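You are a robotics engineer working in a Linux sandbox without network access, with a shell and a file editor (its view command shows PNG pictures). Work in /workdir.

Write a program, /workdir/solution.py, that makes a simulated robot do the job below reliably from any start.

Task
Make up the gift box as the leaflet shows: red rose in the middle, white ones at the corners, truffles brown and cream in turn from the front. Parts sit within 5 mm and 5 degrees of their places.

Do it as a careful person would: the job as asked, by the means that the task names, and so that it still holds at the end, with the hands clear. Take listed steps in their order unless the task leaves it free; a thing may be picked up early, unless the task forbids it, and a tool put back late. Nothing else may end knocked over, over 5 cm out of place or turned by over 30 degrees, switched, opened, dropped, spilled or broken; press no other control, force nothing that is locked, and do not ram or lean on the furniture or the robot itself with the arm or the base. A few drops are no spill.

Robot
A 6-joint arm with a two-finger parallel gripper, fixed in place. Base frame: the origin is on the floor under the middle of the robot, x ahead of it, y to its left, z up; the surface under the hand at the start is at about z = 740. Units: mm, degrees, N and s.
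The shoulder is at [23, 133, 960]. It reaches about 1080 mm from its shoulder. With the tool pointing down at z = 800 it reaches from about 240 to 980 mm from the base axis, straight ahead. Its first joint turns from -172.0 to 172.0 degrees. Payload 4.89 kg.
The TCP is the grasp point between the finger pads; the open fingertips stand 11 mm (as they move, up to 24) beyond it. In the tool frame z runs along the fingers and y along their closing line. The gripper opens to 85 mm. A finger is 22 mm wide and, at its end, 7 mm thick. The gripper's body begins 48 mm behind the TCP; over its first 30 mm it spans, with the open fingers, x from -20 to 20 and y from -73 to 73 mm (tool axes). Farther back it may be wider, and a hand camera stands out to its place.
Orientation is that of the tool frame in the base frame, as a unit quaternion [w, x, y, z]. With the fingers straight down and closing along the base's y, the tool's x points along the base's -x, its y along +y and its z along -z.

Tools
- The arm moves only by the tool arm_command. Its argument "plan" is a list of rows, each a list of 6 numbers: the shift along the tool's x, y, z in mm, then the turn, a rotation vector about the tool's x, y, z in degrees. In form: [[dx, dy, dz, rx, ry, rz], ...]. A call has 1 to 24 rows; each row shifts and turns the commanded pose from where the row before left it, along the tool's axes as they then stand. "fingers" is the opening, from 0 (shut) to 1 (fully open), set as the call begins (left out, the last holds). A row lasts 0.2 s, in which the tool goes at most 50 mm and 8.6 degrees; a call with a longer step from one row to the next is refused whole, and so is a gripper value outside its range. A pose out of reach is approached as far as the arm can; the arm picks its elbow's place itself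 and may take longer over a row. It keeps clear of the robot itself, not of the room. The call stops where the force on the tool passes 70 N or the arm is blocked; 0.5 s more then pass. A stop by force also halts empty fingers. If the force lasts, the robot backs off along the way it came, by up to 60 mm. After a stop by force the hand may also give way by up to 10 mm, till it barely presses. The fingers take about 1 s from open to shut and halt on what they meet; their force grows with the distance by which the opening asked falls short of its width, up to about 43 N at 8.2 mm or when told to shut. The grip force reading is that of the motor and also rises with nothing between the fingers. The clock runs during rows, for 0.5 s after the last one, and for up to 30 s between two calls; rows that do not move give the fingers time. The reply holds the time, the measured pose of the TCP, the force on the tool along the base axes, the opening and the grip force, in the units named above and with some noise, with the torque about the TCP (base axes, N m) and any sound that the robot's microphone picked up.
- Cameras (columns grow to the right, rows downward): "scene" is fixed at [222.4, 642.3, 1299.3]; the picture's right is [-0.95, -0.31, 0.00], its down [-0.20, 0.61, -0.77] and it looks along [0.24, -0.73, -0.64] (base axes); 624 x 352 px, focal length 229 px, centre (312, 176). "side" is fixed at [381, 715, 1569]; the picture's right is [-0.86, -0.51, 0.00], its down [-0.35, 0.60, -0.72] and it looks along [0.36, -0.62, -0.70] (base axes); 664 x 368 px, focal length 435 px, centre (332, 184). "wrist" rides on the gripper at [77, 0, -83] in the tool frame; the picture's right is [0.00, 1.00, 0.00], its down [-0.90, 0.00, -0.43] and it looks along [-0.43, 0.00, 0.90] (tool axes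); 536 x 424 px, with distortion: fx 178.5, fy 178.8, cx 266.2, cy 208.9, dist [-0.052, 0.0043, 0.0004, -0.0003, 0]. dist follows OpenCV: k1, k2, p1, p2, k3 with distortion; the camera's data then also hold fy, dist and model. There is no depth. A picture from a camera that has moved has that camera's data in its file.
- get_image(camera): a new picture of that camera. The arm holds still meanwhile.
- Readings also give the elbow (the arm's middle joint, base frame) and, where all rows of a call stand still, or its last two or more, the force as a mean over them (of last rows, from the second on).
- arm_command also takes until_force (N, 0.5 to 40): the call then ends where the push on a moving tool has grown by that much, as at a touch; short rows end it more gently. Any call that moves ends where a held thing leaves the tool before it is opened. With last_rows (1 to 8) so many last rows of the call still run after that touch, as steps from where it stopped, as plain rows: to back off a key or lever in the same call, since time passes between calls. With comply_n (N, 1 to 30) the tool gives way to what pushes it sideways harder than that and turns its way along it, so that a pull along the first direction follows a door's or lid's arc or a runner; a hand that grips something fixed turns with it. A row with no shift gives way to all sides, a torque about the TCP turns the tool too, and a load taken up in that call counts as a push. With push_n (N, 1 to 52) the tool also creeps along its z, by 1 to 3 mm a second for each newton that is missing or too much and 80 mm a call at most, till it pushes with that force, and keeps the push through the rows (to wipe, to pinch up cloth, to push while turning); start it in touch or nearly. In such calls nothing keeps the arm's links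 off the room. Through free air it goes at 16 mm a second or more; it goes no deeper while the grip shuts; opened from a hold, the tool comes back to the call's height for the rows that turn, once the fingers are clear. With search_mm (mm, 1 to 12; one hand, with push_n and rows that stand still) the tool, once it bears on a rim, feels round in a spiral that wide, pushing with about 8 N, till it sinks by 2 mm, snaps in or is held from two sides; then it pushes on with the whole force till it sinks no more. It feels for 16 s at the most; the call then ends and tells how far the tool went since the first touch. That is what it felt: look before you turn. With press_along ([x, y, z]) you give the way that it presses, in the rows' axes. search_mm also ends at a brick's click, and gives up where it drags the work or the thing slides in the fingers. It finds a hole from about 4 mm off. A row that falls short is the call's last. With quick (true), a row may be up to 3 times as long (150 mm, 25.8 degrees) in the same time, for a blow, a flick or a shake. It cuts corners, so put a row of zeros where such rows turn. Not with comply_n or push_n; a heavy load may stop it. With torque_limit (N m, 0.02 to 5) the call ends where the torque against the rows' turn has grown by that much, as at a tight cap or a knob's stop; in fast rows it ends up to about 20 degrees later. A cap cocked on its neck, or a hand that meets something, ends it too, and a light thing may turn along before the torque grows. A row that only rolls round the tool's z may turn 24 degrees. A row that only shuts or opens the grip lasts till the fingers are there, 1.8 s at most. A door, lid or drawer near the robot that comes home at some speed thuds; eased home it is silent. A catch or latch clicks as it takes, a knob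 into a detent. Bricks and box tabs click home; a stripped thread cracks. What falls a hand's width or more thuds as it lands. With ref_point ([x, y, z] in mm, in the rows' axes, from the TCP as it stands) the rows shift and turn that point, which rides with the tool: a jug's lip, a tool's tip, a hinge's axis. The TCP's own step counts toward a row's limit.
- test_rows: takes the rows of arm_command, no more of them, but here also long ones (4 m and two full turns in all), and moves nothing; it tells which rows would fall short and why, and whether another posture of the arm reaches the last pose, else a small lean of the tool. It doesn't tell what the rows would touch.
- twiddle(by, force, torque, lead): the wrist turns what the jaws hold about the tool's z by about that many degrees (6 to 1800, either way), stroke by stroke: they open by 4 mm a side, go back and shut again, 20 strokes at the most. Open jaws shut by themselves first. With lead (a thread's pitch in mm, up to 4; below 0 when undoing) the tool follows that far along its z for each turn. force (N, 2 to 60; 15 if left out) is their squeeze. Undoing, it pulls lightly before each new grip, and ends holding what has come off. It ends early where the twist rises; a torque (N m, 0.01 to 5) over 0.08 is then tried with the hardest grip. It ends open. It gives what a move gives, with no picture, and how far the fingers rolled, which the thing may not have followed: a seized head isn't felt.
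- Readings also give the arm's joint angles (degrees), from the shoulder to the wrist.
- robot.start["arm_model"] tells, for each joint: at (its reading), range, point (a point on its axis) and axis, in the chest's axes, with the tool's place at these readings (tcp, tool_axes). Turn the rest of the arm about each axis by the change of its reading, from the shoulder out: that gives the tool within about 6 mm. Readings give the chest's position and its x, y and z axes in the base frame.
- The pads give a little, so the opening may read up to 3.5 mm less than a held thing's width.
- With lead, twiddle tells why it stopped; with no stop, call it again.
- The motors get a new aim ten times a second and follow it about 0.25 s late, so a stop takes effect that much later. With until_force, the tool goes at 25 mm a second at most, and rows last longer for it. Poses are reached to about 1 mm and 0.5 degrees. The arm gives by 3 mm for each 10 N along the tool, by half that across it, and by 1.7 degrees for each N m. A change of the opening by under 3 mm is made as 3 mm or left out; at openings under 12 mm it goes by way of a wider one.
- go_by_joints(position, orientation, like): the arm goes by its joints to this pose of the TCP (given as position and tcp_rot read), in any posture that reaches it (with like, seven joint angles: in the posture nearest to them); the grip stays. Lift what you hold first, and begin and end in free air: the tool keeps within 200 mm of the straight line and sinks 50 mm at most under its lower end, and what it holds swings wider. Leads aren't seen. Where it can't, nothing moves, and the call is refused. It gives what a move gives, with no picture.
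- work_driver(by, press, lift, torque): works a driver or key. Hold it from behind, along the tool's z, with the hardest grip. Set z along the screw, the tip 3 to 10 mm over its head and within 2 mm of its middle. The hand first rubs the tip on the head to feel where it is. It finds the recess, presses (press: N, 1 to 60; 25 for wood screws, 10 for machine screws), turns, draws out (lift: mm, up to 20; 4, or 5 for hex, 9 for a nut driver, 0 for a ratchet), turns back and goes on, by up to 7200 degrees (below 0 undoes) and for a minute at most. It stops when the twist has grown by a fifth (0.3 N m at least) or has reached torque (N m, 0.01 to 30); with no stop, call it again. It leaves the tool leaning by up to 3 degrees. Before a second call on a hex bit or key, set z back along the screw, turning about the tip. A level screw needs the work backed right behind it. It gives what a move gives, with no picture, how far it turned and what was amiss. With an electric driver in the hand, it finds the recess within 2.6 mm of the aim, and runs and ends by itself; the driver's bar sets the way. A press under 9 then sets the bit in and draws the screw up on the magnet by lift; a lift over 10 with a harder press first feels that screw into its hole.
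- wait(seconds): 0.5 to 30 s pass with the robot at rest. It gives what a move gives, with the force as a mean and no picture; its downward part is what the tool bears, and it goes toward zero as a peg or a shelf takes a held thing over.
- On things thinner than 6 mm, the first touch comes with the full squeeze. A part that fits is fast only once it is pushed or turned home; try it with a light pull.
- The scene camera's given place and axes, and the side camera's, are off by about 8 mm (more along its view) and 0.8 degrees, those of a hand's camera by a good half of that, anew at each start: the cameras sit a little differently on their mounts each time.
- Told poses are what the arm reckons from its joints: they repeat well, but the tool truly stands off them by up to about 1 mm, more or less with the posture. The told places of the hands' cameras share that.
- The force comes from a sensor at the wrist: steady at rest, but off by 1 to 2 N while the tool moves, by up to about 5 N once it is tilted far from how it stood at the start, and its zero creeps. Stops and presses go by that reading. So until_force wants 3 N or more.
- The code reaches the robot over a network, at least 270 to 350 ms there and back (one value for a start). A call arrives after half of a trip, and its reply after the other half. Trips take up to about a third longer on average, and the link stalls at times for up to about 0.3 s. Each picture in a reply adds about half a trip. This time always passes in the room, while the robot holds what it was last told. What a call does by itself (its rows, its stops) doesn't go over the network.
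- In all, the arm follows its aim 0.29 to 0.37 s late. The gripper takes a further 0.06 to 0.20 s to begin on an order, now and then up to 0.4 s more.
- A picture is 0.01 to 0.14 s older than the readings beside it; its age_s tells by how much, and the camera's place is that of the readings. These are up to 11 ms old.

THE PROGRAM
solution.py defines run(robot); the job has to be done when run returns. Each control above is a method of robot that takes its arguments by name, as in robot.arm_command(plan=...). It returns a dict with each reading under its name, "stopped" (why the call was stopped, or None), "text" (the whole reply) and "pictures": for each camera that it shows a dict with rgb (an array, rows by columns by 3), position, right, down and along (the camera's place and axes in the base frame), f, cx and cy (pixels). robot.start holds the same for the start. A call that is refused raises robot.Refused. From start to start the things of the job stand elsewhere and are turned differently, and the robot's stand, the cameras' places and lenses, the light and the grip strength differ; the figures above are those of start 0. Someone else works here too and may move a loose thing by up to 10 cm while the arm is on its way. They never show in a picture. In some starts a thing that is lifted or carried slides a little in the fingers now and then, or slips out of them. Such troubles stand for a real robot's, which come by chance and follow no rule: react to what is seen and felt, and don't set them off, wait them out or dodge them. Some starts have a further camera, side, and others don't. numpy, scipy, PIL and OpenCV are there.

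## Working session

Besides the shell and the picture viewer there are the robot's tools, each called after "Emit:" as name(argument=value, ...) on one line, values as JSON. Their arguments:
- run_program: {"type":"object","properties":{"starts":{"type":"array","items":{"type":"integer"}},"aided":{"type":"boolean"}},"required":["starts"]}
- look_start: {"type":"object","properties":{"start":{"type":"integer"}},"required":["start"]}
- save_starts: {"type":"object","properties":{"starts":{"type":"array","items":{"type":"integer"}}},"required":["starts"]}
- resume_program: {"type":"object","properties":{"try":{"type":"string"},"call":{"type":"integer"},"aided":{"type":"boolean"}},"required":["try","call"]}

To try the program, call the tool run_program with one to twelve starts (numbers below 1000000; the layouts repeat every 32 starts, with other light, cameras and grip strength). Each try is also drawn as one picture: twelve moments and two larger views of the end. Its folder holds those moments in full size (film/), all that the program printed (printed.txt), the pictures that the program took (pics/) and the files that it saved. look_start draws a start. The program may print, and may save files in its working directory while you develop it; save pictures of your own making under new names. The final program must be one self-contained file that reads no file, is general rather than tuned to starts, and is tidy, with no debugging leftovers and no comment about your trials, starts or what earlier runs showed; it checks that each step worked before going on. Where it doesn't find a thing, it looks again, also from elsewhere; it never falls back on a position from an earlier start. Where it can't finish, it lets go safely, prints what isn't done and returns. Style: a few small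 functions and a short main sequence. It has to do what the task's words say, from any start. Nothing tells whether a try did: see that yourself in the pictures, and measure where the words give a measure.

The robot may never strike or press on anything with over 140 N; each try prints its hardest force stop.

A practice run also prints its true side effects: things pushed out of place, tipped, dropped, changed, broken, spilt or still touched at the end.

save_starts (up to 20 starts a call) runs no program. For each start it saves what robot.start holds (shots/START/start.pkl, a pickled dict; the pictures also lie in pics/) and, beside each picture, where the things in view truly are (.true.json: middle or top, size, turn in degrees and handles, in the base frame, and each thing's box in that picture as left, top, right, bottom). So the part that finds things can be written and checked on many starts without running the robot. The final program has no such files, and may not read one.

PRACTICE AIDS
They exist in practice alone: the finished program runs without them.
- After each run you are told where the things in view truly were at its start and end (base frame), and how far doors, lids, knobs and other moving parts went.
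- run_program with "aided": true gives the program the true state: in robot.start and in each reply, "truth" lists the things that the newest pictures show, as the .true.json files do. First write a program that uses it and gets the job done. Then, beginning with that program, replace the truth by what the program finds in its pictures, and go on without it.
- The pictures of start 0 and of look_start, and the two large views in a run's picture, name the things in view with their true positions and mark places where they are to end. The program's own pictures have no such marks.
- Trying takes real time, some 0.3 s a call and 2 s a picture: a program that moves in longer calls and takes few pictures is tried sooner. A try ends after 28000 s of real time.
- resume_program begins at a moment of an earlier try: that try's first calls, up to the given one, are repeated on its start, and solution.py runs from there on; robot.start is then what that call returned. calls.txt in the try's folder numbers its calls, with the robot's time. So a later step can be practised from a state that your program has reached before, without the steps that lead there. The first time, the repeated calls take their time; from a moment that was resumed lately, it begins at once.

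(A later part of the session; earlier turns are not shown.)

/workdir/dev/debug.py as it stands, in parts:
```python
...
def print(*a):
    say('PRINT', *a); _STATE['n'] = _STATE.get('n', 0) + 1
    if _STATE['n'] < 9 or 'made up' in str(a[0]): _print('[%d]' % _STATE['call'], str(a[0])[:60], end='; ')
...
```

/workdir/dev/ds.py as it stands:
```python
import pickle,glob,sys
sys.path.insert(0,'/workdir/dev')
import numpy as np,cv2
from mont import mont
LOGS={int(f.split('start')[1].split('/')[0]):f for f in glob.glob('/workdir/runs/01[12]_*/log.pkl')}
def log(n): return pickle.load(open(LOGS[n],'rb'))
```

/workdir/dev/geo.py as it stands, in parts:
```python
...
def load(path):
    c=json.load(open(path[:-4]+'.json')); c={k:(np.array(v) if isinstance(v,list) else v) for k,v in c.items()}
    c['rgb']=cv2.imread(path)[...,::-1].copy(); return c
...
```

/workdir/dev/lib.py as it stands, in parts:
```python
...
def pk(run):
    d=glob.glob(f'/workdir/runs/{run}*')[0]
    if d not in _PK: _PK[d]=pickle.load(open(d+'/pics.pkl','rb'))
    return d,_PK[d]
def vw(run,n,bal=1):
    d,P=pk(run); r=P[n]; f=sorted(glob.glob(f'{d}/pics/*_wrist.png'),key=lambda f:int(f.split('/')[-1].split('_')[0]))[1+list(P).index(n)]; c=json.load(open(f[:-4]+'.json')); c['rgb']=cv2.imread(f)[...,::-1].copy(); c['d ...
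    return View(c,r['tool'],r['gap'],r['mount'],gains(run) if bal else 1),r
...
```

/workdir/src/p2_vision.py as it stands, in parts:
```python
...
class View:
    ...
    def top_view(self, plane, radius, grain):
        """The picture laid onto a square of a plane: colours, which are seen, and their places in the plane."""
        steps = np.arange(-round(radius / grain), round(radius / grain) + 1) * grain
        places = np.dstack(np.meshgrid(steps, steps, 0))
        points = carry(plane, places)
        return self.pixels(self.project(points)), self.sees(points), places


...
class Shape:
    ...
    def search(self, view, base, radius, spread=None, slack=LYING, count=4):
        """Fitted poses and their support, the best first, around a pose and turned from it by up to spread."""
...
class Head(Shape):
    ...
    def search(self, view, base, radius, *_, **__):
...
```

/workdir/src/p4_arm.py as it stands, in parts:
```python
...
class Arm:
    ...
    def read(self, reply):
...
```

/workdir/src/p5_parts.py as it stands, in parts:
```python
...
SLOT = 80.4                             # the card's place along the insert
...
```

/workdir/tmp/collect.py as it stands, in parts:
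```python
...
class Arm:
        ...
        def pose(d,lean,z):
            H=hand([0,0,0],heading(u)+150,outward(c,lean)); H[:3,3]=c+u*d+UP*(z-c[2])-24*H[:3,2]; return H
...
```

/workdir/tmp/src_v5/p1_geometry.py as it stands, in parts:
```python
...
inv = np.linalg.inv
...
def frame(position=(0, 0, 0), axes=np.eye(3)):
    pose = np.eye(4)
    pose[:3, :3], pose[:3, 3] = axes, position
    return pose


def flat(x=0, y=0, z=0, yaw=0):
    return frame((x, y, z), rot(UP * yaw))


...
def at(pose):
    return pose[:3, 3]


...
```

```bash
cd /workdir; grep -E "enter|RES|grip" runs/047_start192/log.txt | cut -c1-150 | head -60; cat src/p6_bench.py
```

```text
[2 586s]   plan_grip card pale(565.4 80.1 746.5 y14.1)1.00 -> [(565.4 80.1 810.8 y-75.9) (565.4 80.1 746.5 y14.1)] 
[3 588s]    grip 20.0 -> 19.6 f0.0 F[0.6, 0.1, -0.3]
[7 600s]   enter (565.4 80.1 810.8 y-75.9) 20 -> 0.49 
[8 602s]    grip 0.0 -> 1.6 f31.6 F[0.3, 0.2, 0.0]
[17 620s]   enter (836.0 -57.4 848.3 y-90.3) 14 -> 2.99 
[18 621s]    grip 13.6 -> 14.0 f0.1 F[0.4, 0.6, -0.5]
[23 629s] RES 0 (0, 0, 0) tries 1 sx 0 left 3.0 top 0.8 1.2 insert (95.8 -0.6 8.0 y-0.0)
[24 631s]    grip 20.0 -> 20.0 f0.0 F[0.7, 0.3, -0.3]
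[30 645s]   enter (835.4 -56.8 850.3 y-90.3) 20 -> -0.52 
[31 647s]    grip 0.0 -> 1.6 f31.4 F[0.3, 0.0, 0.0]
[40 660s]   enter (835.4 -63.2 850.4 y-90.3 t5.0) 14 -> 15.83 
[49 672s]   enter (836.5 -63.0 850.4 y-90.4 t5.0) 14 -> 16.04 
[55 681s]   enter (835.2 -63.1 850.4 y-90.3 t5.0) 14 -> 16.04 
[64 693s]   enter (836.7 -63.3 850.4 y-90.4 t5.0) 14 -> 15.94 
[73 706s]   enter (834.8 -63.1 850.4 y-90.3 t5.0) 14 -> 16.04 
[82 718s]   enter (835.5 -63.1 850.4 y-90.4 t5.0) 14 -> 16.04 
[91 731s]   enter (836.1 -63.2 850.4 y-90.4 t5.0) 14 -> 15.95 
[97 740s]   enter (835.0 -63.6 850.4 y-90.4 t5.0) 14 -> 16.05 
[103 749s]   enter (836.6 -62.7 850.4 y-90.4 t5.0) 14 -> 16.06 
[112 761s]   enter (834.9 -63.9 850.4 y-90.5 t5.0) 14 -> 15.96 
[119 772s]   enter (835.8 -63.3 850.4 y-90.5 t5.0) 14 -> 16.16 
[125 781s]   enter (836.1 -63.0 850.4 y-90.4 t5.0) 14 -> 16.06 
[131 790s]   enter (835.2 -63.2 850.4 y-90.3 t5.0) 14 -> 16.37 
[140 802s]   enter (836.9 -63.4 850.4 y-90.6 t5.0) 14 -> 15.97 
[149 815s]   enter (834.6 -63.2 850.4 y-90.5 t5.0) 14 -> 16.36 
[153 826s]    grip 13.6 -> 14.0 f0.2 F[0.1, 0.2, -0.2]
[158 833s] RES 1 (5, 2, 1.5) tries 15 sx -1 left 16.4 top -4.4 -10.4 insert (96.0 -0.6 8.0 y-0.1)
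[159 835s]    grip 20.0 -> 20.0 f0.1 F[0.1, 0.8, -0.2]
[165 850s]   enter (835.2 -57.2 850.3 y-90.4) 20 -> -0.18 
[166 852s]    grip 0.0 -> 0.0 f31.3 F[0.1, 0.2, -0.2]
[168 855s]    grip 0.0 -> 0.0 f31.8 F[0.1, 0.6, -0.4]
# ---------------------------------------------------------------- finding things

@dataclass(eq=False)
class Sighting:
    shape: Shape
    pose: np.ndarray
    support: float
    failures: int = 0       # of the hand to take the thing


class Bench:
    """What the camera has found: the box, the parts in it and the loose ones around it."""

    def __init__(self, arm):
        self.arm, self.box, self.built, self.loose = arm, None, {}, []
        self.last = {}          # for each shape, where one was last looked for
        self.roses = []         # where roses have been seen; they stand together

    def find_box(self):
        ahead = heading(at(self.arm.pose if self.box is None else self.box))
        for turn in (0, -30, 30, -60, 60, 15, -15, 45, -45):
            spot = flat(*740 * unit(ahead + turn)[:2], TABLE)
            view = self.arm.look_at(at(spot), 430, ahead + turn)
            for pose, support in BOX.search(view, spot, 300, slack=FREE)[:1]:
                if support > (.45 if self.built else .65):
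                    facing = heading(at(pose)) - 90
                    self.box = flat(*at(pose)[:2], TABLE, facing + wrap(yaw_of(pose) - facing, 180))
                    return
        raise Trouble('the box is not in sight')

    def calibrate(self):
        """Finds how the camera sits on the hand and its colour cast, from views all round the box."""
        for _ in range(3):
            self.find_box()
            views = []
            for height, yaw, lean, x in ((240, 90, 0, 0), (240, -90, 0, 0), (150, -45, -15, 0), (170, 0, 0, 50),
                                         (170, 0, 0, -50), (150, 45, 15, 0)):
                middle = carry(self.box, [x, 0, BOX.top])
                views.append(self.arm.look_at(middle, height, yaw_of(self.box) + 90 + yaw, lean=lean))
                found = BOX.search(views[-1], self.box, 25, 5, FREE)[:1] or [(self.box, 0)]
                self.arm.mount, self.box = calibrate(views, BOX, [self.box] * (len(views) - 1) + [found[0][0]])
                if min(BOX.fit(view, self.box, KNOWN)[1] for view in views) < .6:
                    break
            else:
                paint = [view.pixels(view.project(carry(self.box, BOX.patches))) for view in views]
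                self.home, self.arm.gains = self.box, (PAINT / np.median(np.vstack(paint), axis=0)) ** 1.2
                return
        raise Trouble('the views of the box disagree')

    def on_table(self, pose):
        """Whether a place is neither in the box nor on the leaflet behind it."""
        x, y, _ = abs(carry(inv(self.box), at(pose)))
        across, back, _ = carry(inv(self.home), at(pose))
        return (x > 134 or y > 97) and back < 135 + 1.2 * max(abs(across) - 150, 0)

    def survey(self, parts, radius=800, turn=0):
        """Looks over the whole table for these parts."""
        wanted = {part.shape: part.foot for part in parts if part.shape.grain > 1} | {PLATE: 0}
        self.loose = [s for s in self.loose if s.shape not in wanted]
        for offset in (27, 9, -9, -27, -45):
            azimuth = heading(at(self.home)) + offset + turn
            spot = radius * unit(azimuth) + UP * TABLE
            view = self.arm.look_at(spot, 390, azimuth - 90, off=0)
            for shape, foot in wanted.items():
                for pose, support in shape.search(view, frame(spot + UP * foot), 380, count=6):
                    if support > .6 and self.on_table(pose):
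                        self.note(Sighting(shape, pose, support - apart(at(pose), spot) / 3000))
        roses = self.sightings(RED.shape, WHITE.shape, PINK.shape)
        self.roses += [at(rose.pose) for rose in roses]
        self.loose = [s for s in self.loose if s not in roses or apart(at(s.pose), np.median(self.roses, axis=0)) < 250]
        for plate in self.sightings(PLATE)[:1]:
            self.note_beside(plate, parts)

    def note(self, new):
        same = [s for s in self.loose if s.shape is new.shape and apart(at(s.pose), at(new.pose)) < 35]
        self.loose = [s for s in self.loose if s not in same] + [max([new, *same], key=lambda s: s.support)]

    def sightings(self, *shapes):
        """The likeliest first, and among sure ones the nearest."""
        return sorted((s for s in self.loose if s.shape in shapes),
                      key=lambda s: (s.failures, -min(s.support, .75), norm(at(s.pose))))

    def look_closely(self, shape, pose, radius=130):
        """The pose of a thing that should be near this one, from straight above it; or None."""
        height = max(TABLE + 250 - pose[2, 3] - shape.top, 150)
        for rise in (0, 110):
            for _ in range(3):
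                view = self.arm.look_at(carry(pose, UP * shape.top), height + rise)
                found = [p for p, support in shape.search(view, pose, radius)
                         if support > .65 and self.on_table(p) == self.on_table(pose)]
                if not found:
                    break
                nearest = min(found, key=lambda p: apart(at(p), at(pose)) // 20)
                shift, pose, rise = apart(at(nearest), at(pose)), nearest, 0
                if shift < 12:
                    return pose
        return None

    def confirm(self, sighting):
        pose = self.look_closely(sighting.shape, sighting.pose)
        self.last[sighting.shape] = sighting.pose if pose is None else pose
        if pose is None:
            self.loose.remove(sighting)
        else:
            sighting.pose, sighting.support = pose, 1
        return pose is not None

    def locate(self, part, parts):
        """A fresh sighting of a part. Looks over the table again, from elsewhere, where it's missing."""
        for again in ((740, 9), (860, -9), None):
            for sighting in self.sightings(part.shape, part.boxed):
                if self.confirm(sighting):
                    return sighting
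            if again:
                self.survey(parts, *again)
                self.note_around(part, 3 * again[1])
        if part.block and part.shape in self.last:
            raise Astray(f'no {part.name} stands upright', at(self.last[part.shape]))
        raise Trouble(f'no {part.name} is in sight')

    def note_beside(self, sighting, parts):
        """Notes the parts that wait next to a thing, whose x is taken to point away from the robot."""
        base = sighting.pose @ flat(yaw=180 * (sighting.pose[:3, 0] @ at(sighting.pose) < 0))
        for part in parts:
            if part.beside[:1] == (sighting.shape,) and not self.sightings(part.shape):
                lift = UP * (TABLE + part.foot - base[2, 3])
                self.loose += [Sighting(part.shape, shifted(base @ spot, lift), 1) for spot in part.beside[1:]]

    def note_around(self, part, turn):
        """Notes guesses for a small part, which is easily missed from afar: among the roses, or near its last spot."""
        if isinstance(part.shape, Head) and self.roses:
            middle = frame(np.median(self.roses, axis=0))
        elif part.beside and part.shape in self.last:
            middle = self.last[part.shape]
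        else:
            return
        guesses = (shifted(middle, 75 * unit(turn + angle)) for angle in (0, 120, 240))
        self.loose += [Sighting(part.shape, pose, .4) for pose in guesses if self.on_table(pose)]

    def obstacles(self, but=None):
        """Points on the tops of all other things, and on the leaflet."""
        leaflet = [[x, 150 + .5 * z, z] for x in range(-260, 261, 20) for z in range(0, 261, 20)]
        loose = [carry(s.pose, s.shape.points) for s in self.loose if s is not but and s.support > .7]
        loose += [carry(s.pose, HOLDER) for s in self.sightings(PAPER)]
        built = [carry(self.box @ pose, step.part.shape.points) for step, pose in self.built.items()]
        return np.vstack([carry(self.home, leaflet), carry(self.box, BOX.points), *loose, *built])

    def see_box(self, view):
        """Updates the box's pose from a view. Tells whether it was there."""
        for step, pose in self.built.items():
            if isinstance(step.part.shape, Head):
                view.cover(step.part.shape.corners(self.box @ pose))
        found = [BOX.fit(view, self.box, least=.2)]
        if found[0][1] < .75:
            found += BOX.search(view, self.box, 130, 45)
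        pose, support = max(found, key=lambda f: f[1])
        if support > .6:
            self.box = pose
        return support > .6

    def see_built(self, view, step, slack=KNOWN):
        for other, pose in self.built.items():
            if other.base is step:
                view.cover(other.part.shape.corners(self.box @ pose))
        pose, support = step.part.boxed.fit(view, self.box @ self.built[step], slack, least=.2)
        if support > .5:
            self.built[step] = inv(self.box) @ pose
        return support > .5

    def view_from_side(self, spot, turn, side, shape):
        """A picture of a spot on the table, without the hand and the known things of a shape."""
        yaw = heading(spot) + turn
        view = self.arm.look_at(np.r_[spot[:2], TABLE] + 130 * side * unit(yaw + 90), 300, yaw, off=7)
        view.cover(carry(view.tool, GRIPPER))
        others = [s.pose for s in self.sightings(shape) if s.support > .7]
        for pose in others + [self.box @ pose for step, pose in self.built.items() if step.part.shape is shape]:
            view.cover(shape.corners(pose))
        return view

    def hunt(self, part, spot):
        """The pose of the middle of a part that has fallen near a spot."""
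        self.arm.rise(40)
        self.arm.grip(0)
        self.see_box(self.arm.look_at(carry(self.box, UP * BOX.top), 260))
        for turn in (45, 20, 70):
            views = [self.view_from_side(spot, turn - back, side, part.shape)
                     for back, side in ((0, 1), (0, -1), (45, 0), (90, -1), (90, 1))]
            middle, score = part.block.find(views, part.shape.colour, self.box, spot)
            if score > .6 and apart(at(middle), spot) < 90:
                return middle
            spot = at(middle) if score > .6 else spot
        raise Trouble(f'the fallen {part.name} is not in sight')

    def place(self, step):
        """Where a step's part belongs, in the base frame."""
        return self.box @ self.built.get(step.base, np.eye(4)) @ step.place

    def accept(self, step, pose):
        """Counts a step's part as built if this pose of it is that of its place. The liner has play in its bay."""
        error = inv(self.place(step)) @ pose
        turn = rot(UP * (wrap(yaw_of(error), step.part.shape.period) - yaw_of(error))) @ error[:3, :3]
        if norm(at(error)[:2]) < (8 if step.part is LINER else 5) and abs(error[2, 3]) < 6 and norm(rotvec(turn)) < 5:
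            self.built[step] = inv(self.box) @ self.place(step)
        return step in self.built
```

```bash
cd /workdir; python3 -c "
from PIL import Image
ims=[Image.open(f'runs/047_start192/pics/{n}_wrist.png') for n in (304,307,310,316,327,329)]
W,H=ims[0].size
o=Image.new('RGB',(W*3,H*2))
for i,m in enumerate(ims): o.paste(m,(W*(i%3),H*(i//3)))
o.save('tmp/v.png')"
```

```text
(no output)
```

View /workdir/tmp/v.png

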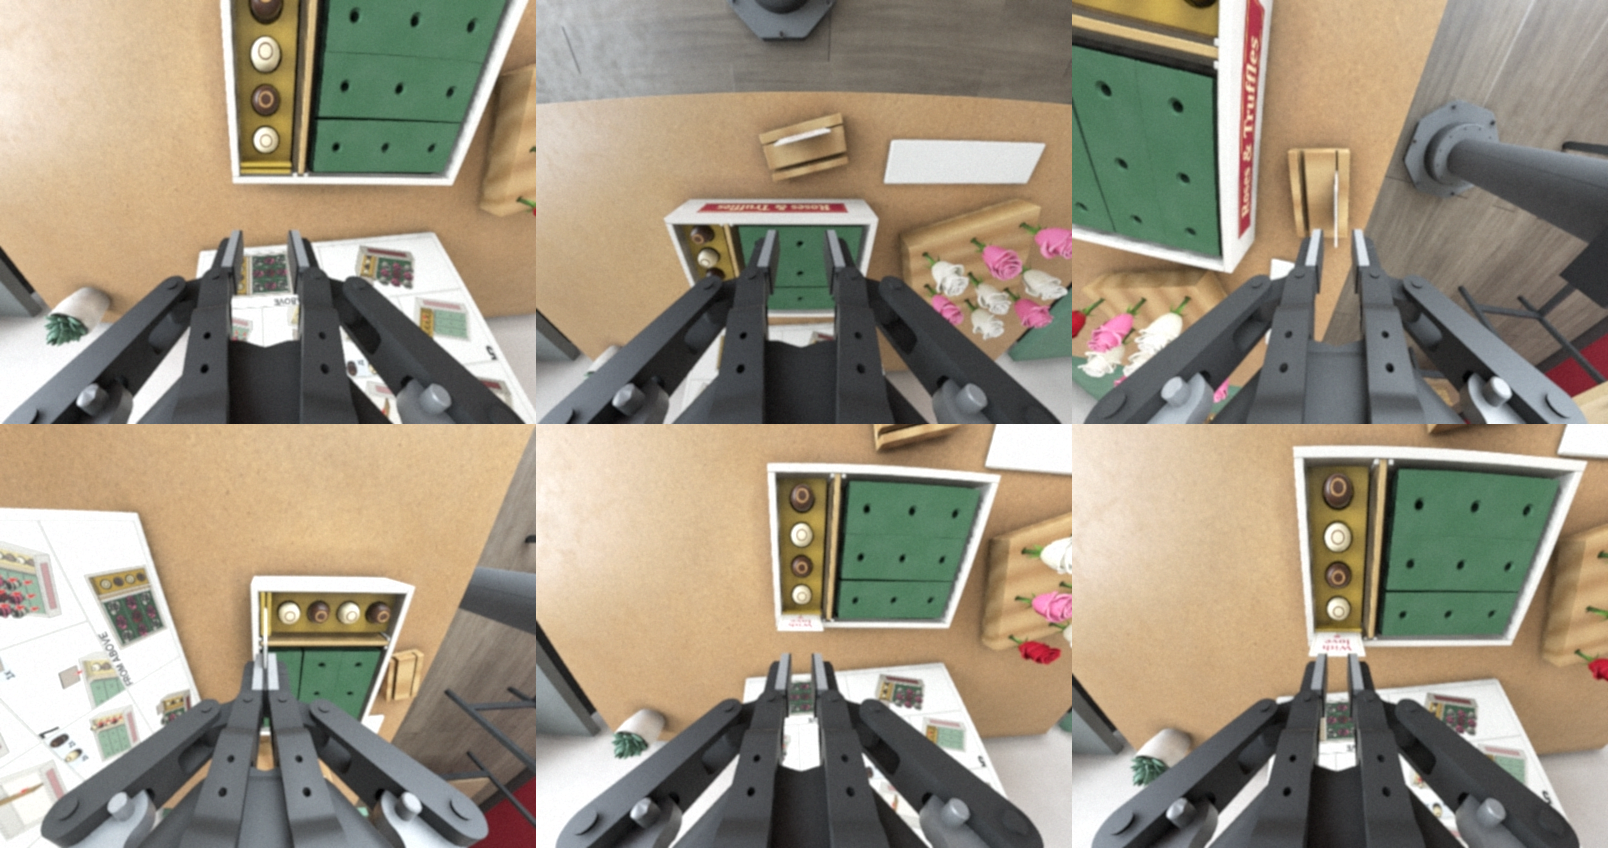

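```bash
cd /workdir; for r in runs/04[36]_start*; do echo $r; awk '/INSTALL card/{f=1} /INSTALL red/{f=0} f' $r/log.txt | grep -E "enter.* 14 ->|fit pale" | sed -E 's/.*enter \(([^)]*)\) 14 -> /E /; s/.*fit pale by /P/' | tr '\n' ' ' | cut -c1-400; echo; done; sed -n '/^class Strip/,/^class /p' src/p2_vision.py
```

```text
runs/043_start156
P(-0.0 -0.0 0.0 y0.0) 1.00 E 14.51  E 14.51  E 14.32  E 16.42  E 14.52  E 2.42  P(0.1 -0.0 0.1 y-0.0) 1.00 P(0.3 -0.0 0.0 y-0.1) 1.00 

runs/043_start162
P(-0.0 0.0 0.0 y0.0) 1.00 E 13.59  E 1.89  P(-1.2 -0.0 -1.2 y0.3 t2.9) 1.00 P(-4.8 -0.0 0.0 y0.4) 1.00 

runs/043_start168
P(-0.0 0.0 0.0 y-0.0) 1.00 E 2.40  P(0.5 -0.0 0.5 y-0.4 t1.2) 1.00 P(1.8 -0.0 0.0 y-0.6) 1.00 

runs/043_start169
P(0.0 -0.0 0.0 y0.0) 1.00 E 2.71  P(-0.8 0.0 -0.7 y-0.2 t1.9) 1.00 P(-3.0 0.0 0.0 y-0.3) 1.00 

runs/043_start175
P(-0.0 0.0 0.0 y-0.0) 1.00 E 2.10  P(-1.2 -0.0 -1.1 y0.0 t2.8) 1.00 P(-4.5 -0.0 0.0 y-0.0) 1.00 

runs/043_start184

runs/043_start188
P(-0.0 0.0 0.0 y0.0) 1.00 E 2.99  P(-1.1 -0.0 -1.1 y0.1 t2.6) 1.00 P(-4.2 -0.0 0.0 y0.2) 1.00 

runs/043_start189
P(0.0 0.0 0.0 y-0.0) 1.00 E 2.85  P(0.1 -0.0 0.1 y-0.1) 1.00 P(0.4 -0.0 0.0 y-0.1) 1.00 

runs/046_start192
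P(-0.0 0.0 0.0 y-0.0) 1.00 E 16.20  E 14.60  E 16.21  E 16.22  E 16.13  E 16.44  E 16.24  E 16.33  E 16.44  E 16.24  E 2.94  P(1.6 -0.0 1.8 y-0.6 t3.7) 1.00 P(5.9 -0.1 0.0 y-0.6) 1.00 

runs/046_start193
P(0.0 0.0 0.0 y-0.0) 1.00 E 3.07  P(-0.1 0.0 -0.1 y-0.0 t0.3) 1.00 P(-0.5 0.0 0.0 y-0.0) 1.00 

runs/046_start195
P(-0.0 0.0 0.0 y-0.0) 1.00 E 2.23  P(0.2 0.0 0.2 y0.3 t0.6) 1.00 P(0.8 0.0 0.0 y0.5) 1.00 

runs/046_start196
P(0.0 0.0 0.0 y0.0) 1.00 E 2.42  P(0.2 -0.0 0.3 y-0.1 t0.5) 1.00 P(0.9 -0.0 0.0 y-0.1) 1.00 

runs/046_start198
P(0.0 0.0 0.0 y0.0) 1.00 E 1.85  P(0.3 -0.0 0.4 y-0.0 t0.8) 1.00 P(1.3 -0.0 0.0 y-0.0) 1.00 

runs/046_start199
P(-0.0 0.0 0.0 y0.0) 1.00 E 1.68  P(0.9 0.0 0.9 y0.1 t2.0) 1.00 P(3.3 0.0 0.0 y0.1) 1.00 

runs/046_start202
P(0.0 -0.0 0.0 y-0.0) 1.00 E 2.92  P(-0.8 -0.0 -0.8 y0.2 t2.0) 1.00 P(-3.2 -0.0 0.0 y0.2) 1.00 

runs/046_start203
P(0.0 0.0 0.0 y-0.0) 1.00 E 2.22  P(0.5 0.0 0.5 y0.0 t1.2) 1.00 P(1.9 0.0 0.0 y0.1) 1.00 

runs/046_start204
P(-0.0 0.0 0.0 y-0.0) 1.00 E 2.04  P(0.3 0.0 0.3 y0.1 t0.7) 1.00 P(1.1 0.0 0.0 y0.1) 1.00 

runs/046_start205
P(0.0 0.0 0.0 y0.0) 1.00 E 2.61  P(-1.0 -0.0 -1.0 y0.1 t2.5) 1.00 P(-4.0 -0.0 0.0 y0.1) 1.00 

class Strip(Shape):
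    """An upright card, found from above as a thin white line. Its y runs along the line."""

    def fit(self, view, pose, *_, **__):
        return pose, len(self.search(view, pose, 14))

    def search(self, view, base, radius, *_, **__):
        rgb, seen, places = view.top_view(base @ flat(z=self.top), radius + 40, self.grain)
        whiteness = tones(rgb) @ [1, -1, -2]
        ridge = whiteness - ndimage.grey_opening(whiteness, size=round(15 / self.grain))
        peak = np.maximum(ndimage.maximum_filter(ridge, round(25 / self.grain)), .7)
        labels = ndimage.label((ridge > peak / 2) & coloured(rgb, self.colour) & seen, np.ones((3, 3)))[0]
        found = []
        for label in np.nonzero(np.bincount(labels.ravel())[1:] * self.grain ** 2 > 50)[0] + 1:
            line = places[labels == label]
            spread, axes = np.linalg.eigh(np.cov(line[:, :2].T))
            along, across = (line[:, :2] @ axes[:, ::-1]).T
            middle = axes @ [across.mean(), (along.min() + along.max()) / 2]
            if spread[0] < 12 and 49 < np.ptp(along) < 75 and norm(middle) < radius:
                found.append((base @ flat(*middle, 0, wrap(heading(axes[:, 0]), 180)), 1 - norm(middle) / 1000))
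        return sorted(found, key=lambda f: -f[1])


def edge(middle, normal, length, wall=0):
    """Probes along a straight edge: point, outward normal, height of the wall below, weight."""
    count = max(int(length / 7), 3)
    return [[*(middle + t * np.cross(UP, normal)), *normal, wall, 1 / count]
            for t in np.linspace(-length / 2, length / 2, count)]


def rectangle(width, depth, z, wall=0, way=1, corner=3, sides=(X, -X, Y, -Y)):
    """The edges of a block's top, or with way -1 of an opening."""
    size = np.array([width, depth, 0])
    return [probe for n in sides for probe in
            edge(n * size / 2 + UP * z, n * way, max(size.sum() - abs(n) @ size - 2 * corner, .5), wall)]


def circle(diameter, z, way=1, centre=(0, 0), count=12, wall=0):
    normals = [unit(360 * i / count) for i in range(count)]
    return [[*(n * diameter / 2 + [*centre, z]), *n * way, wall, .7 / count] for n in normals]


def stem_end(views, plane):
    """Where a held rose's stem, the one line that is green in all views, ends in a plane of the hand; or None."""
    tops = [view.top_view(view.tool @ plane, 24, .5) for view in views]
    green, places = np.min([-tones(rgb)[..., 1] for rgb, _, _ in tops], axis=0), tops[0][2]
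    ridge = ndimage.uniform_filter1d(green - ndimage.grey_opening(green, size=(41, 1)), 7, axis=0)
    xs, ys = places[0, :, 0], places[:, 0, 1]
    lines = np.array([y + slope * (xs + 20) for y in np.arange(-9, 9.1, .5) for slope in np.arange(-.3, .31, .03)])
    along = ridge[np.searchsorted(ys, lines - .25), range(len(xs))] * (xs > -12)
    sums = np.cumsum(along - along.max() / 2 * (xs > -12), axis=1)
    line, end = np.unravel_index(sums.argmax(), sums.shape)
    return carry(plane, [xs[end - 3], lines[line, end - 3], 0]) if sums.max() > .5 else None


def calibrate(views, shape, poses):
    """The camera's offset on its mount and a thing's pose, from views of it and its rough pose in each."""
    start, guess = flat(*at(poses[0])[:2], TABLE, yaw_of(poses[0])), np.zeros(10)

    def unpack(q):
        mount = nudge(q[:6] * [8, 8, 8, .8, .8, .8])
        for view in views:
            view.pose = view.told @ mount
        return mount, start @ flat(10 * q[6], 10 * q[7], 0, 2 * q[8]), q[9]

    def errors(q):
        _, pose, bloom = unpack(q)
        return np.concatenate([t.misfit(pose) + bloom for t in traces])

    for scale in (8, 2, .7, .4):
        traces = [Trace(view, shape, pose, 3) for view, pose in zip(views, poses)]
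        guess = solve(errors, np.concatenate([t.strength for t in traces]), guess, scale)
        mount, pose, _ = unpack(guess)
        poses = [pose] * len(views)
    return mount, pose
```

```bash
cd /workdir; cat src/p2_vision.py; cat dev/lib.py | head -60; grep -h -i card shots/0/pics/*wrist.true.json | head; python3 -c "
import json,glob
for f in glob.glob('shots/0/pics/*.true.json'):
    d=json.load(open(f))
    for t in (d if isinstance(d,list) else d.get('things',d)):
        if any(k in t['name'] for k in ('card','insert','holder','box')): print(t)
    print()
"
```

```text
# ---------------------------------------------------------------- vision

# Ranges of mean log brightness, log(red / green) and log(green / blue), with the box's paint balanced to PAINT.
PAINT = np.array([220, 220, 212])
COLOURS = {
    'white': ((4.75, -.11, -.10), (9, .11, .19)),
    'pale': ((4.5, -.11, -.10), (9, .16, .32)),
    'black': ((0, -.22, -.18), (4.65, .10, .16)),
    'green': ((3.2, -.80, .10), (5.0, -.25, .60)),
    'gold': ((3.8, -.02, .30), (9, .22, 1.5)),
    'wood': ((4.5, .00, .17), (9, .27, .62)),
    'brown': ((2.8, .10, .00), (4.85, .80, .55)),
    'pink': ((4.2, .20, -.60), (9, .95, .02)),
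    'red': ((3.0, .95, -.80), (9, 3.0, .50)),
}

# How far a fit may readily shift and turn a thing, along and about its own axes.
LYING = np.array([4, 4, 0, 0, 0, 4.])
FREE = np.array([4, 4, 6, 0, 0, 4.])
LOOSE = np.array([4, 4, 6, 6, 6, 4.])
KNOWN = np.array([.7, .7, 0, 0, 0, .4])


def tones(rgb):
    log = np.log(np.maximum(rgb, 0) + 4)
    return np.stack([log.mean(-1), log[..., 0] - log[..., 1], log[..., 1] - log[..., 2]], -1)


def coloured(rgb, name):
    low, high = COLOURS[name]
    tone = tones(rgb)
    return ((tone > low) & (tone < high)).all(-1)


def blur(image, sigma):
    return cv2.GaussianBlur(np.float32(image), (0, 0), sigma)


def fingertip(gap):
    """How far the fingertips stand beyond the TCP."""
    return np.interp(gap, [0, 25, 40, 55, 70, 85], [24.3, 24.1, 22.8, 20.2, 16.6, 11.1])


def solve(errors, weights, guess, scale):
    """Least squares that discounts errors over scale and keeps unknowns that nothing fixes near zero."""
    error, eye = errors(guess), np.eye(len(guess))
    slope = np.array([errors(guess + 1e-3 * axis) - error for axis in eye]).T / 1e-3
    step = np.zeros(len(guess))
    for _ in range(8):
        weighted = slope.T * weights / (1 + ((error + slope @ step) / scale) ** 2)
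        step = -np.linalg.solve(weighted @ slope + eye, weighted @ error + guess)
    return guess + step


class View:
    """One picture of the wrist camera, with the hand's pose and opening."""

    def __init__(self, picture, tool, gap, mount, gains):
        self.rgb = blur(picture['rgb'] * gains, .6)
        self.covered = np.zeros(self.rgb.shape[:2], np.uint8)
        axes = rot(rotvec(np.array([picture[k] for k in ('right', 'down', 'along')]).T))
        self.told = frame(picture['position'], axes)
        self.pose, self.tool, self.gap = self.told @ mount, tool, gap
        self.focal = np.array([picture['f'], picture['fy']])
        self.middle = np.array([picture['cx'], picture['cy']])
        self.dist = picture['dist']

    def project(self, points):
        local = carry(inv(self.pose), points)
        xy = np.clip(local[..., :2] / np.maximum(local[..., 2:], 1), -3, 3)
        k1, k2, p1, p2, k3 = self.dist
        r2 = (xy ** 2).sum(-1, keepdims=True)
        scale = 1 + r2 * (k1 + r2 * (k2 + r2 * k3)) + 2 * (p1 * xy[..., 1:] + p2 * xy[..., :1])
        return (xy * scale + r2 * [p2, p1]) * self.focal + self.middle

    def pixels(self, uv):
        rows = uv.reshape(len(uv), -1, 2).astype(np.float32)
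        rgb = cv2.remap(self.rgb, rows, None, cv2.INTER_CUBIC, borderMode=cv2.BORDER_REPLICATE)
        return rgb.reshape(*uv.shape[:-1], 3)

    def cover(self, points):
        """Marks what lies behind a body with these corners as unseen."""
        hull = cv2.convexHull(self.project(points).astype(np.int32))
        cv2.polylines(cv2.fillConvexPoly(self.covered, hull, 1), [hull], True, 1, 5)

    def sees(self, points):
        """Which points lie in the picture, neither covered nor behind the gripper."""
        uv = self.project(points)
        within = np.clip(uv, 3, np.array(self.covered.shape[::-1]) - 4)
        clear = (uv == within).all(-1) & (self.covered[within[..., 1].astype(int), within[..., 0].astype(int)] == 0)
        eye = at(inv(self.tool) @ self.pose)
        ray = carry(inv(self.tool), points) - eye
        share = (12 - eye[0]) / np.minimum(ray[..., 0], -1e-3)
        y, z = eye[1] + share * ray[..., 1], eye[2] + share * ray[..., 2]
        between = (abs(y) * 1.3 < self.gap / 2 - 1) & (z > -25)
        return clear & ((z > fingertip(self.gap) + 3) | between | (share > 1))

    def top_view(self, plane, radius, grain):
        """The picture laid onto a square of a plane: colours, which are seen, and their places in the plane."""
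        steps = np.arange(-round(radius / grain), round(radius / grain) + 1) * grain
        places = np.dstack(np.meshgrid(steps, steps, 0))
        points = carry(plane, places)
        return self.pixels(self.project(points)), self.sees(points), places


class Trace:
    """The picture's edges next to those of a shape. A wall that faces the camera ends at its foot."""

    def __init__(self, view, shape, pose, window):
        facing = ((at(inv(pose) @ view.pose) - shape.points) * shape.normals).sum(1) > 0
        self.view, self.points = view, shape.points - np.outer(shape.walls * facing, UP)
        self.seen = view.sees(carry(pose, self.points))
        uv = view.project(carry(pose, self.points))
        along = view.project(carry(pose, self.points + .5 * np.cross(UP, shape.normals))) - uv
        along /= norm(along, axis=1, keepdims=True) + 1e-9
        outward = view.project(carry(pose, self.points + .5 * shape.normals)) - uv
        self.across = along[:, ::-1] * [1, -1]
        self.across *= np.sign((outward * self.across).sum(1, keepdims=True))
        steps = np.arange(-window - 1, window + 1.01, .25)
        line = uv[:, None] + steps[:, None] * self.across[:, None]
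        profile = sum(view.pixels(line + k * along[:, None]) for k in (-.8, 0, .8)) @ shape.channel / 3
        fall, steps = profile[:, :-6] - profile[:, 6:], steps[3:-3]
        best = (fall * (1 - .3 * (steps / window) ** 2))[:, 1:-1].argmax(1) + 1
        a, b, c = (fall[np.arange(len(fall)), best + k] for k in (-1, 0, 1))
        offset = steps[best] + .25 * np.clip((c - a) / np.maximum(4 * b - 2 * a - 2 * c, 1e-6), -2, 2)
        self.uv = uv + offset[:, None] * self.across
        self.strength = np.clip(b / 5 - .4, 0, 1) * self.seen

    def misfit(self, pose):
        return ((self.view.project(carry(pose, self.points)) - self.uv) * self.across).sum(1)


@dataclass(eq=False)
class Shape:
    """A thing's edges, with its origin under its middle. `channel` is higher on it than beside it."""
    edges: list
    top: float
    channel: tuple
    colour: str
    period: int = 180       # the turn after which it looks the same
    inset: float = 4        # how far inside the edges its colour is checked, unless `spots` are given
    spots: list = None
    grain: float = 3        # mm to a cell of the search
    twins: tuple = ()       # poses that look almost the same

    def __post_init__(self):
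        edges = np.array(self.edges)
        self.points, self.normals, self.walls = edges[:, :3], edges[:, 3:6], edges[:, 6]
        self.weights = edges[:, 7] / edges[:, 7].sum()
        self.patches = np.array(self.spots or self.points - self.inset * self.normals)[:, :3]
        self.radius = norm(self.points[:, :2], axis=1).max()

    def corners(self, pose):
        """Points whose hull holds the thing."""
        return carry(pose, [*self.points, *(self.points - np.outer(self.walls, UP)), np.zeros(3)])

    def tinted(self, view, pose):
        """The share of its patches in sight that have its colour."""
        patches = carry(pose, self.patches)
        right = coloured(view.pixels(view.project(patches)), self.colour)[view.sees(patches)]
        return right.sum() / max(len(right), 1)

    def fit(self, view, pose, slack=LYING, windows=(4, 2.5, 1.5), least=.45):
        """Lays the edges on the picture. Gives the pose and its support: the share of edges that bear it out."""
        free, change = np.diag(slack)[slack > 0], np.zeros((slack > 0).sum())
        for window in windows:
            trace = Trace(view, self, pose @ nudge(change @ free), window)
            change = solve(lambda q: trace.misfit(pose @ nudge(q @ free)), trace.strength, change, window / 3)
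        pose = pose @ nudge(change @ free)
        agrees = trace.strength * (abs(trace.misfit(pose)) < 1)
        by_side = self.weights @ agrees / max(self.weights @ trace.seen, least)
        by_length = agrees.sum() / max(trace.seen.sum(), .67 * least * len(agrees))
        return pose, min(by_side, by_length) * min(1, 1.5 * self.tinted(view, pose))

    def search(self, view, base, radius, spread=None, slack=LYING, count=4):
        """Fitted poses and their support, the best first, around a pose and turned from it by up to spread."""
        grain, half = self.grain, int(self.radius / self.grain) + 2
        rgb, seen, places = view.top_view(base @ flat(z=self.top), radius + half * grain, grain)
        slope = -np.dstack(np.gradient(blur(rgb @ self.channel, .7))[::-1])
        slope *= (seen / (norm(slope, axis=2) + 2))[..., None]
        tint = np.float32(coloured(rgb, self.colour) & seen)
        weights = np.sqrt(self.weights)[:, None] / np.sqrt(self.weights).sum()

        def match(image, points, values):
            kernel = np.zeros((2 * half + 1, 2 * half + 1, values.shape[1]), np.float32)
            np.add.at(kernel, tuple((points / grain + half).round().astype(int).T[::-1]), values)
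            return cv2.matchTemplate(image, kernel, cv2.TM_CCORR)

        spread = self.period / 2 if spread is None else min(spread, self.period / 2)
        steps = int(spread * self.radius / grain / 90 + .5)
        yaws = np.arange(-steps, steps + 1) * spread / max(steps, 1)
        scores = np.array([match(slope, self.points @ turn, self.normals @ turn * weights)
                           * match(tint, self.patches @ turn, np.array([[1 / len(self.patches)]]))
                           for turn in (rot(UP * yaw)[:2].T for yaw in yaws)])
        best, found = scores.max(0), []
        rows, columns = np.nonzero((best == ndimage.maximum_filter(best, 5)) & (best > .04))
        for i in np.argsort(-best[rows, columns])[:count]:
            yaw = yaws[scores[:, rows[i], columns[i]].argmax()]
            pose, support = self.fit(view, base @ flat(*places[rows[i] + half, columns[i] + half], yaw), slack)
            found += [(pose, support)] + [self.fit(view, pose @ twin, slack) for twin in self.twins]
        return sorted(found, key=lambda f: -f[1])


class Head(Shape):
    """A rose, found as a blob of its colour. Its x runs along the head's longer side."""

    def fit(self, view, pose, *_, **__):
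        return pose, self.tinted(view, pose)

    def search(self, view, base, radius, *_, **__):
        rgb, seen, places = view.top_view(base @ flat(z=self.top), radius + 36, self.grain)
        mask = ndimage.binary_closing(coloured(rgb, self.colour), iterations=2)
        mask = ndimage.binary_opening(ndimage.binary_fill_holes(mask), iterations=2) & seen
        density = blur(mask, 11 / self.grain) - blur(mask, 24 / self.grain)
        found = []
        for spot in places[(density == ndimage.maximum_filter(density, 15)) & (density > .2)]:
            for _ in range(4):
                distance = norm(places - spot, axis=2)
                head = places[mask & (distance < 30)]
                spot = head.mean(0)
            spread, axes = np.linalg.eigh(np.cov(head[:, :2].T))
            short, long = 4 * np.sqrt(spread)
            around = (mask | ~seen)[(distance > 31) & (distance < 35)].mean()
            if 29 < short < 50 and 38 < long < 62 and norm(spot) < radius:
                found.append((base @ flat(*spot, heading(axes[:, 1])), 1 - 2 * around))
        return sorted(found, key=lambda f: -f[1])


class Strip(Shape):
    """An upright card, found from above as a thin white line. Its y runs along the line."""

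    def fit(self, view, pose, *_, **__):
        return pose, len(self.search(view, pose, 14))

    def search(self, view, base, radius, *_, **__):
        rgb, seen, places = view.top_view(base @ flat(z=self.top), radius + 40, self.grain)
        whiteness = tones(rgb) @ [1, -1, -2]
        ridge = whiteness - ndimage.grey_opening(whiteness, size=round(15 / self.grain))
        peak = np.maximum(ndimage.maximum_filter(ridge, round(25 / self.grain)), .7)
        labels = ndimage.label((ridge > peak / 2) & coloured(rgb, self.colour) & seen, np.ones((3, 3)))[0]
        found = []
        for label in np.nonzero(np.bincount(labels.ravel())[1:] * self.grain ** 2 > 50)[0] + 1:
            line = places[labels == label]
            spread, axes = np.linalg.eigh(np.cov(line[:, :2].T))
            along, across = (line[:, :2] @ axes[:, ::-1]).T
            middle = axes @ [across.mean(), (along.min() + along.max()) / 2]
            if spread[0] < 12 and 49 < np.ptp(along) < 75 and norm(middle) < radius:
                found.append((base @ flat(*middle, 0, wrap(heading(axes[:, 0]), 180)), 1 - norm(middle) / 1000))
        return sorted(found, key=lambda f: -f[1])


def edge(middle, normal, length, wall=0):
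    """Probes along a straight edge: point, outward normal, height of the wall below, weight."""
    count = max(int(length / 7), 3)
    return [[*(middle + t * np.cross(UP, normal)), *normal, wall, 1 / count]
            for t in np.linspace(-length / 2, length / 2, count)]


def rectangle(width, depth, z, wall=0, way=1, corner=3, sides=(X, -X, Y, -Y)):
    """The edges of a block's top, or with way -1 of an opening."""
    size = np.array([width, depth, 0])
    return [probe for n in sides for probe in
            edge(n * size / 2 + UP * z, n * way, max(size.sum() - abs(n) @ size - 2 * corner, .5), wall)]


def circle(diameter, z, way=1, centre=(0, 0), count=12, wall=0):
    normals = [unit(360 * i / count) for i in range(count)]
    return [[*(n * diameter / 2 + [*centre, z]), *n * way, wall, .7 / count] for n in normals]


def stem_end(views, plane):
    """Where a held rose's stem, the one line that is green in all views, ends in a plane of the hand; or None."""
    tops = [view.top_view(view.tool @ plane, 24, .5) for view in views]
    green, places = np.min([-tones(rgb)[..., 1] for rgb, _, _ in tops], axis=0), tops[0][2]
    ridge = ndimage.uniform_filter1d(green - ndimage.grey_opening(green, size=(41, 1)), 7, axis=0)
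    xs, ys = places[0, :, 0], places[:, 0, 1]
    lines = np.array([y + slope * (xs + 20) for y in np.arange(-9, 9.1, .5) for slope in np.arange(-.3, .31, .03)])
    along = ridge[np.searchsorted(ys, lines - .25), range(len(xs))] * (xs > -12)
    sums = np.cumsum(along - along.max() / 2 * (xs > -12), axis=1)
    line, end = np.unravel_index(sums.argmax(), sums.shape)
    return carry(plane, [xs[end - 3], lines[line, end - 3], 0]) if sums.max() > .5 else None


def calibrate(views, shape, poses):
    """The camera's offset on its mount and a thing's pose, from views of it and its rough pose in each."""
    start, guess = flat(*at(poses[0])[:2], TABLE, yaw_of(poses[0])), np.zeros(10)

    def unpack(q):
        mount = nudge(q[:6] * [8, 8, 8, .8, .8, .8])
        for view in views:
            view.pose = view.told @ mount
        return mount, start @ flat(10 * q[6], 10 * q[7], 0, 2 * q[8]), q[9]

    def errors(q):
        _, pose, bloom = unpack(q)
        return np.concatenate([t.misfit(pose) + bloom for t in traces])

    for scale in (8, 2, .7, .4):
        traces = [Trace(view, shape, pose, 3) for view, pose in zip(views, poses)]
        guess = solve(errors, np.concatenate([t.strength for t in traces]), guess, scale)
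        mount, pose, _ = unpack(guess)
        poses = [pose] * len(views)
    return mount, pose


import sys,glob,pickle,time
sys.path.insert(0,'/workdir/dev')
for f in sorted(glob.glob('/workdir/src/p[0-9]_*.py')): exec(compile(open(f).read(),f,'exec'))
from ds import LOGS,log,mont
np.set_printoptions(precision=2,suppress=True,linewidth=160)
def tpose(t): return flat(*t['centre'][:2],t['foot_top_z'][0],t['yaw'])
def draw(view,shape,pose,im=None,s=2,col=(0,255,255)):
    if im is None: im=cv2.resize(view.rgb[...,::-1].clip(0,255).astype(np.uint8),None,fx=s,fy=s,interpolation=cv2.INTER_CUBIC)
    if shape is None: return im
    t=Trace(view,shape,pose,1.5); P=carry(pose,t.points); ok=(abs(t.misfit(pose))<1)&(t.strength>.5)
    for u,o,se in zip(view.project(P),ok,t.seen): cv2.circle(im,tuple(((u+.5)*s-.5).round().astype(int)),1,col if o else (0,0,255) if se else (255,0,0),-1)
    return im
import json
def old(run,pic,gap=30):
    f=glob.glob(f'/workdir/runs/{run}_*/pics/{pic:03d}_wrist.png')[0]; c=json.load(open(f[:-4]+'.json')); c['rgb']=cv2.imread(f)[...,::-1].copy(); c['dist']=np.array(c['dist'])
    v=View(c,np.eye(4),gap,nudge(np.load('/workdir/tmp/m0.npy')))
    C=frame([77,0,-83],np.array([[0,1,0],[-.903,0,-.43],[-.43,0,.903]]).T); v.tool=v.told@inv(C); return v
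def rect(v,plane,r,g=.2,grid=10,crop=None):
    rgb,_=v.top_view(plane,r,g); im=np.ascontiguousarray(rgb[::-1,:,::-1].clip(0,255).astype(np.uint8)); c=im.shape[0]//2
    for x in range(-200,201,grid):
        for y in range(-200,201,grid): cv2.drawMarker(im,(int(round(c+x/g)),int(round(c-y/g))),(0,0,255) if x==0 or y==0 else (255,0,0),0,4)
    return im if crop is None else im[c-int(crop/g):c+int(crop/g)]
_PK={}
def pk(run):
    d=glob.glob(f'/workdir/runs/{run}*')[0]
    if d not in _PK: _PK[d]=pickle.load(open(d+'/pics.pkl','rb'))
    return d,_PK[d]
def vw(run,n,bal=1):
    d,P=pk(run); r=P[n]; f=sorted(glob.glob(f'{d}/pics/*_wrist.png'),key=lambda f:int(f.split('/')[-1].split('_')[0]))[1+list(P).index(n)]; c=json.load(open(f[:-4]+'.json')); c['rgb']=cv2.imread(f)[...,::-1].copy(); c['dist']=np.array(c['dist'])
    return View(c,r['tool'],r['gap'],r['mount'],gains(run) if bal else 1),r
_G={}
def gains(run):
    d,P=pk(run)
    if d not in _G:
        ks=sorted(P); _G[d]=P[ks[-1]].get('gains')
        if _G[d] is None:
            box=P[ks[10]]['box']; T=[]
            for n in ks[1:7]:
                v,r=vw(run,n,0); v.pose=v.told@P[ks[10]]['mount']; T.append(v.pixels(v.project(carry(box,BOX.patches))))
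            _G[d]=(PAINT/np.median(np.vstack(T),axis=0))**1.2
    return _G[d]
{'name': 'wooden gift box', 'centre': [757.0, 39.0, 770.0], 'size': [268.0, 194.0, 60.0], 'yaw': -90.0, 'tilt': 0, 'foot_top_z': [740.0, 800.0], 'box': [117, 206, 235, 277]}
{'name': 'truffle insert', 'centre': [640.0, -478.0, 765.0], 'size': [57.0, 174.0, 50.0], 'yaw': 133.0, 'tilt': 0, 'foot_top_z': [740.0, 790.0], 'box': [-18, 171, 41, 231]}

{'name': 'wooden gift box', 'centre': [757.0, 39.0, 770.0], 'size': [268.0, 194.0, 60.0], 'yaw': -90.0, 'tilt': 0, 'foot_top_z': [740.0, 800.0], 'box': [278, 151, 395, 259]}
{'name': 'truffle insert', 'centre': [640.0, -478.0, 765.0], 'size': [57.0, 174.0, 50.0], 'yaw': 133.0, 'tilt': 0, 'foot_top_z': [740.0, 790.0], 'box': [426, 101, 482, 130]}

{'name': 'wooden gift box', 'centre': [757.0, 39.0, 770.0], 'size': [268.0, 194.0, 60.0], 'yaw': -90.0, 'tilt': 0, 'foot_top_z': [740.0, 800.0], 'box': [185, 135, 269, 194]}
{'name': 'truffle insert', 'centre': [640.0, -478.0, 765.0], 'size': [57.0, 174.0, 50.0], 'yaw': 133.0, 'tilt': 0, 'foot_top_z': [740.0, 790.0], 'box': [286, 104, 319, 122]}
```

```bash
cd /workdir; cat > tmp/c1.py <<'E'
import sys; sys.path.insert(0,'dev')
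from lib import *
import re
ims=[]
for run in ['046_start192','043_start156','046_start205','046_start193']:
    d,P=pk(run); L=open(d+'/log.txt').read()
    seg=L[L.index('INSTALL card'):L.index('INSTALL red')]
    m=re.search(r'\[(\d+) \S+\]   plan_grip card pale\((\S+) (\S+) (\S+) y(\S+)\)',seg); n=int(m[1]); pose=flat(*map(float,m.groups()[1:]))
    ks=[k for k in sorted(P) if k>=n][:2]
    end=int(re.findall(r'\[(\d+) \S+\]   see_built v card',seg)[-1])
    row=[]
    for k in ks:
        v,r=vw(run,k); rgb,seen,pl=v.top_view(pose@flat(z=60),50,.25); im=np.ascontiguousarray(rgb[::-1,:,::-1].clip(0,255).astype(np.uint8))
        for y in (-27.5,27.5): cv2.line(im,(170,int(200-y*4)),(230,int(200-y*4)),(255,0,0),1)
        print(run,k,'eye',at(inv(pose)@v.pose)); row.append(im)
    v,r=vw(run,end); ins=[p for nme,p in r['built'] if nme=='insert'][0]; pl=r['box']@ins@flat(0,SLOT,38,90)
    plane=pl@frame([0,0,40],np.array([[0,1,0],[0,0,1],[1,0,0]]).T)
    rgb,seen,_=v.top_view(plane,50,.25); im=np.ascontiguousarray(rgb[::-1,:,::-1].clip(0,255).astype(np.uint8))
    for y in (-27.5,27.5): cv2.line(im,(int(200-y*4),100),(int(200-y*4),130),(255,0,0),1)
    cv2.line(im,(60,120),(80,120),(255,0,0),1)
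    row.append(im); ims.append(np.vstack(row))
cv2.imwrite('tmp/v.png',np.hstack(ims))
E
python3 tmp/c1.py
```

```text
046_start192 263 eye [-10.76   3.33 244.07]
046_start192 266 eye [ -0.57 -77.15 191.67]
043_start156 299 eye [-18.57  -2.23 255.01]
043_start156 302 eye [ -1.28 -81.57 203.22]
046_start205 275 eye [ -8.96  -5.64 238.34]
046_start205 278 eye [  6.57 -72.9  187.8 ]
046_start193 262 eye [-10.48  -2.37 242.78]
046_start193 265 eye [ -0.06 -74.75 190.79]
```

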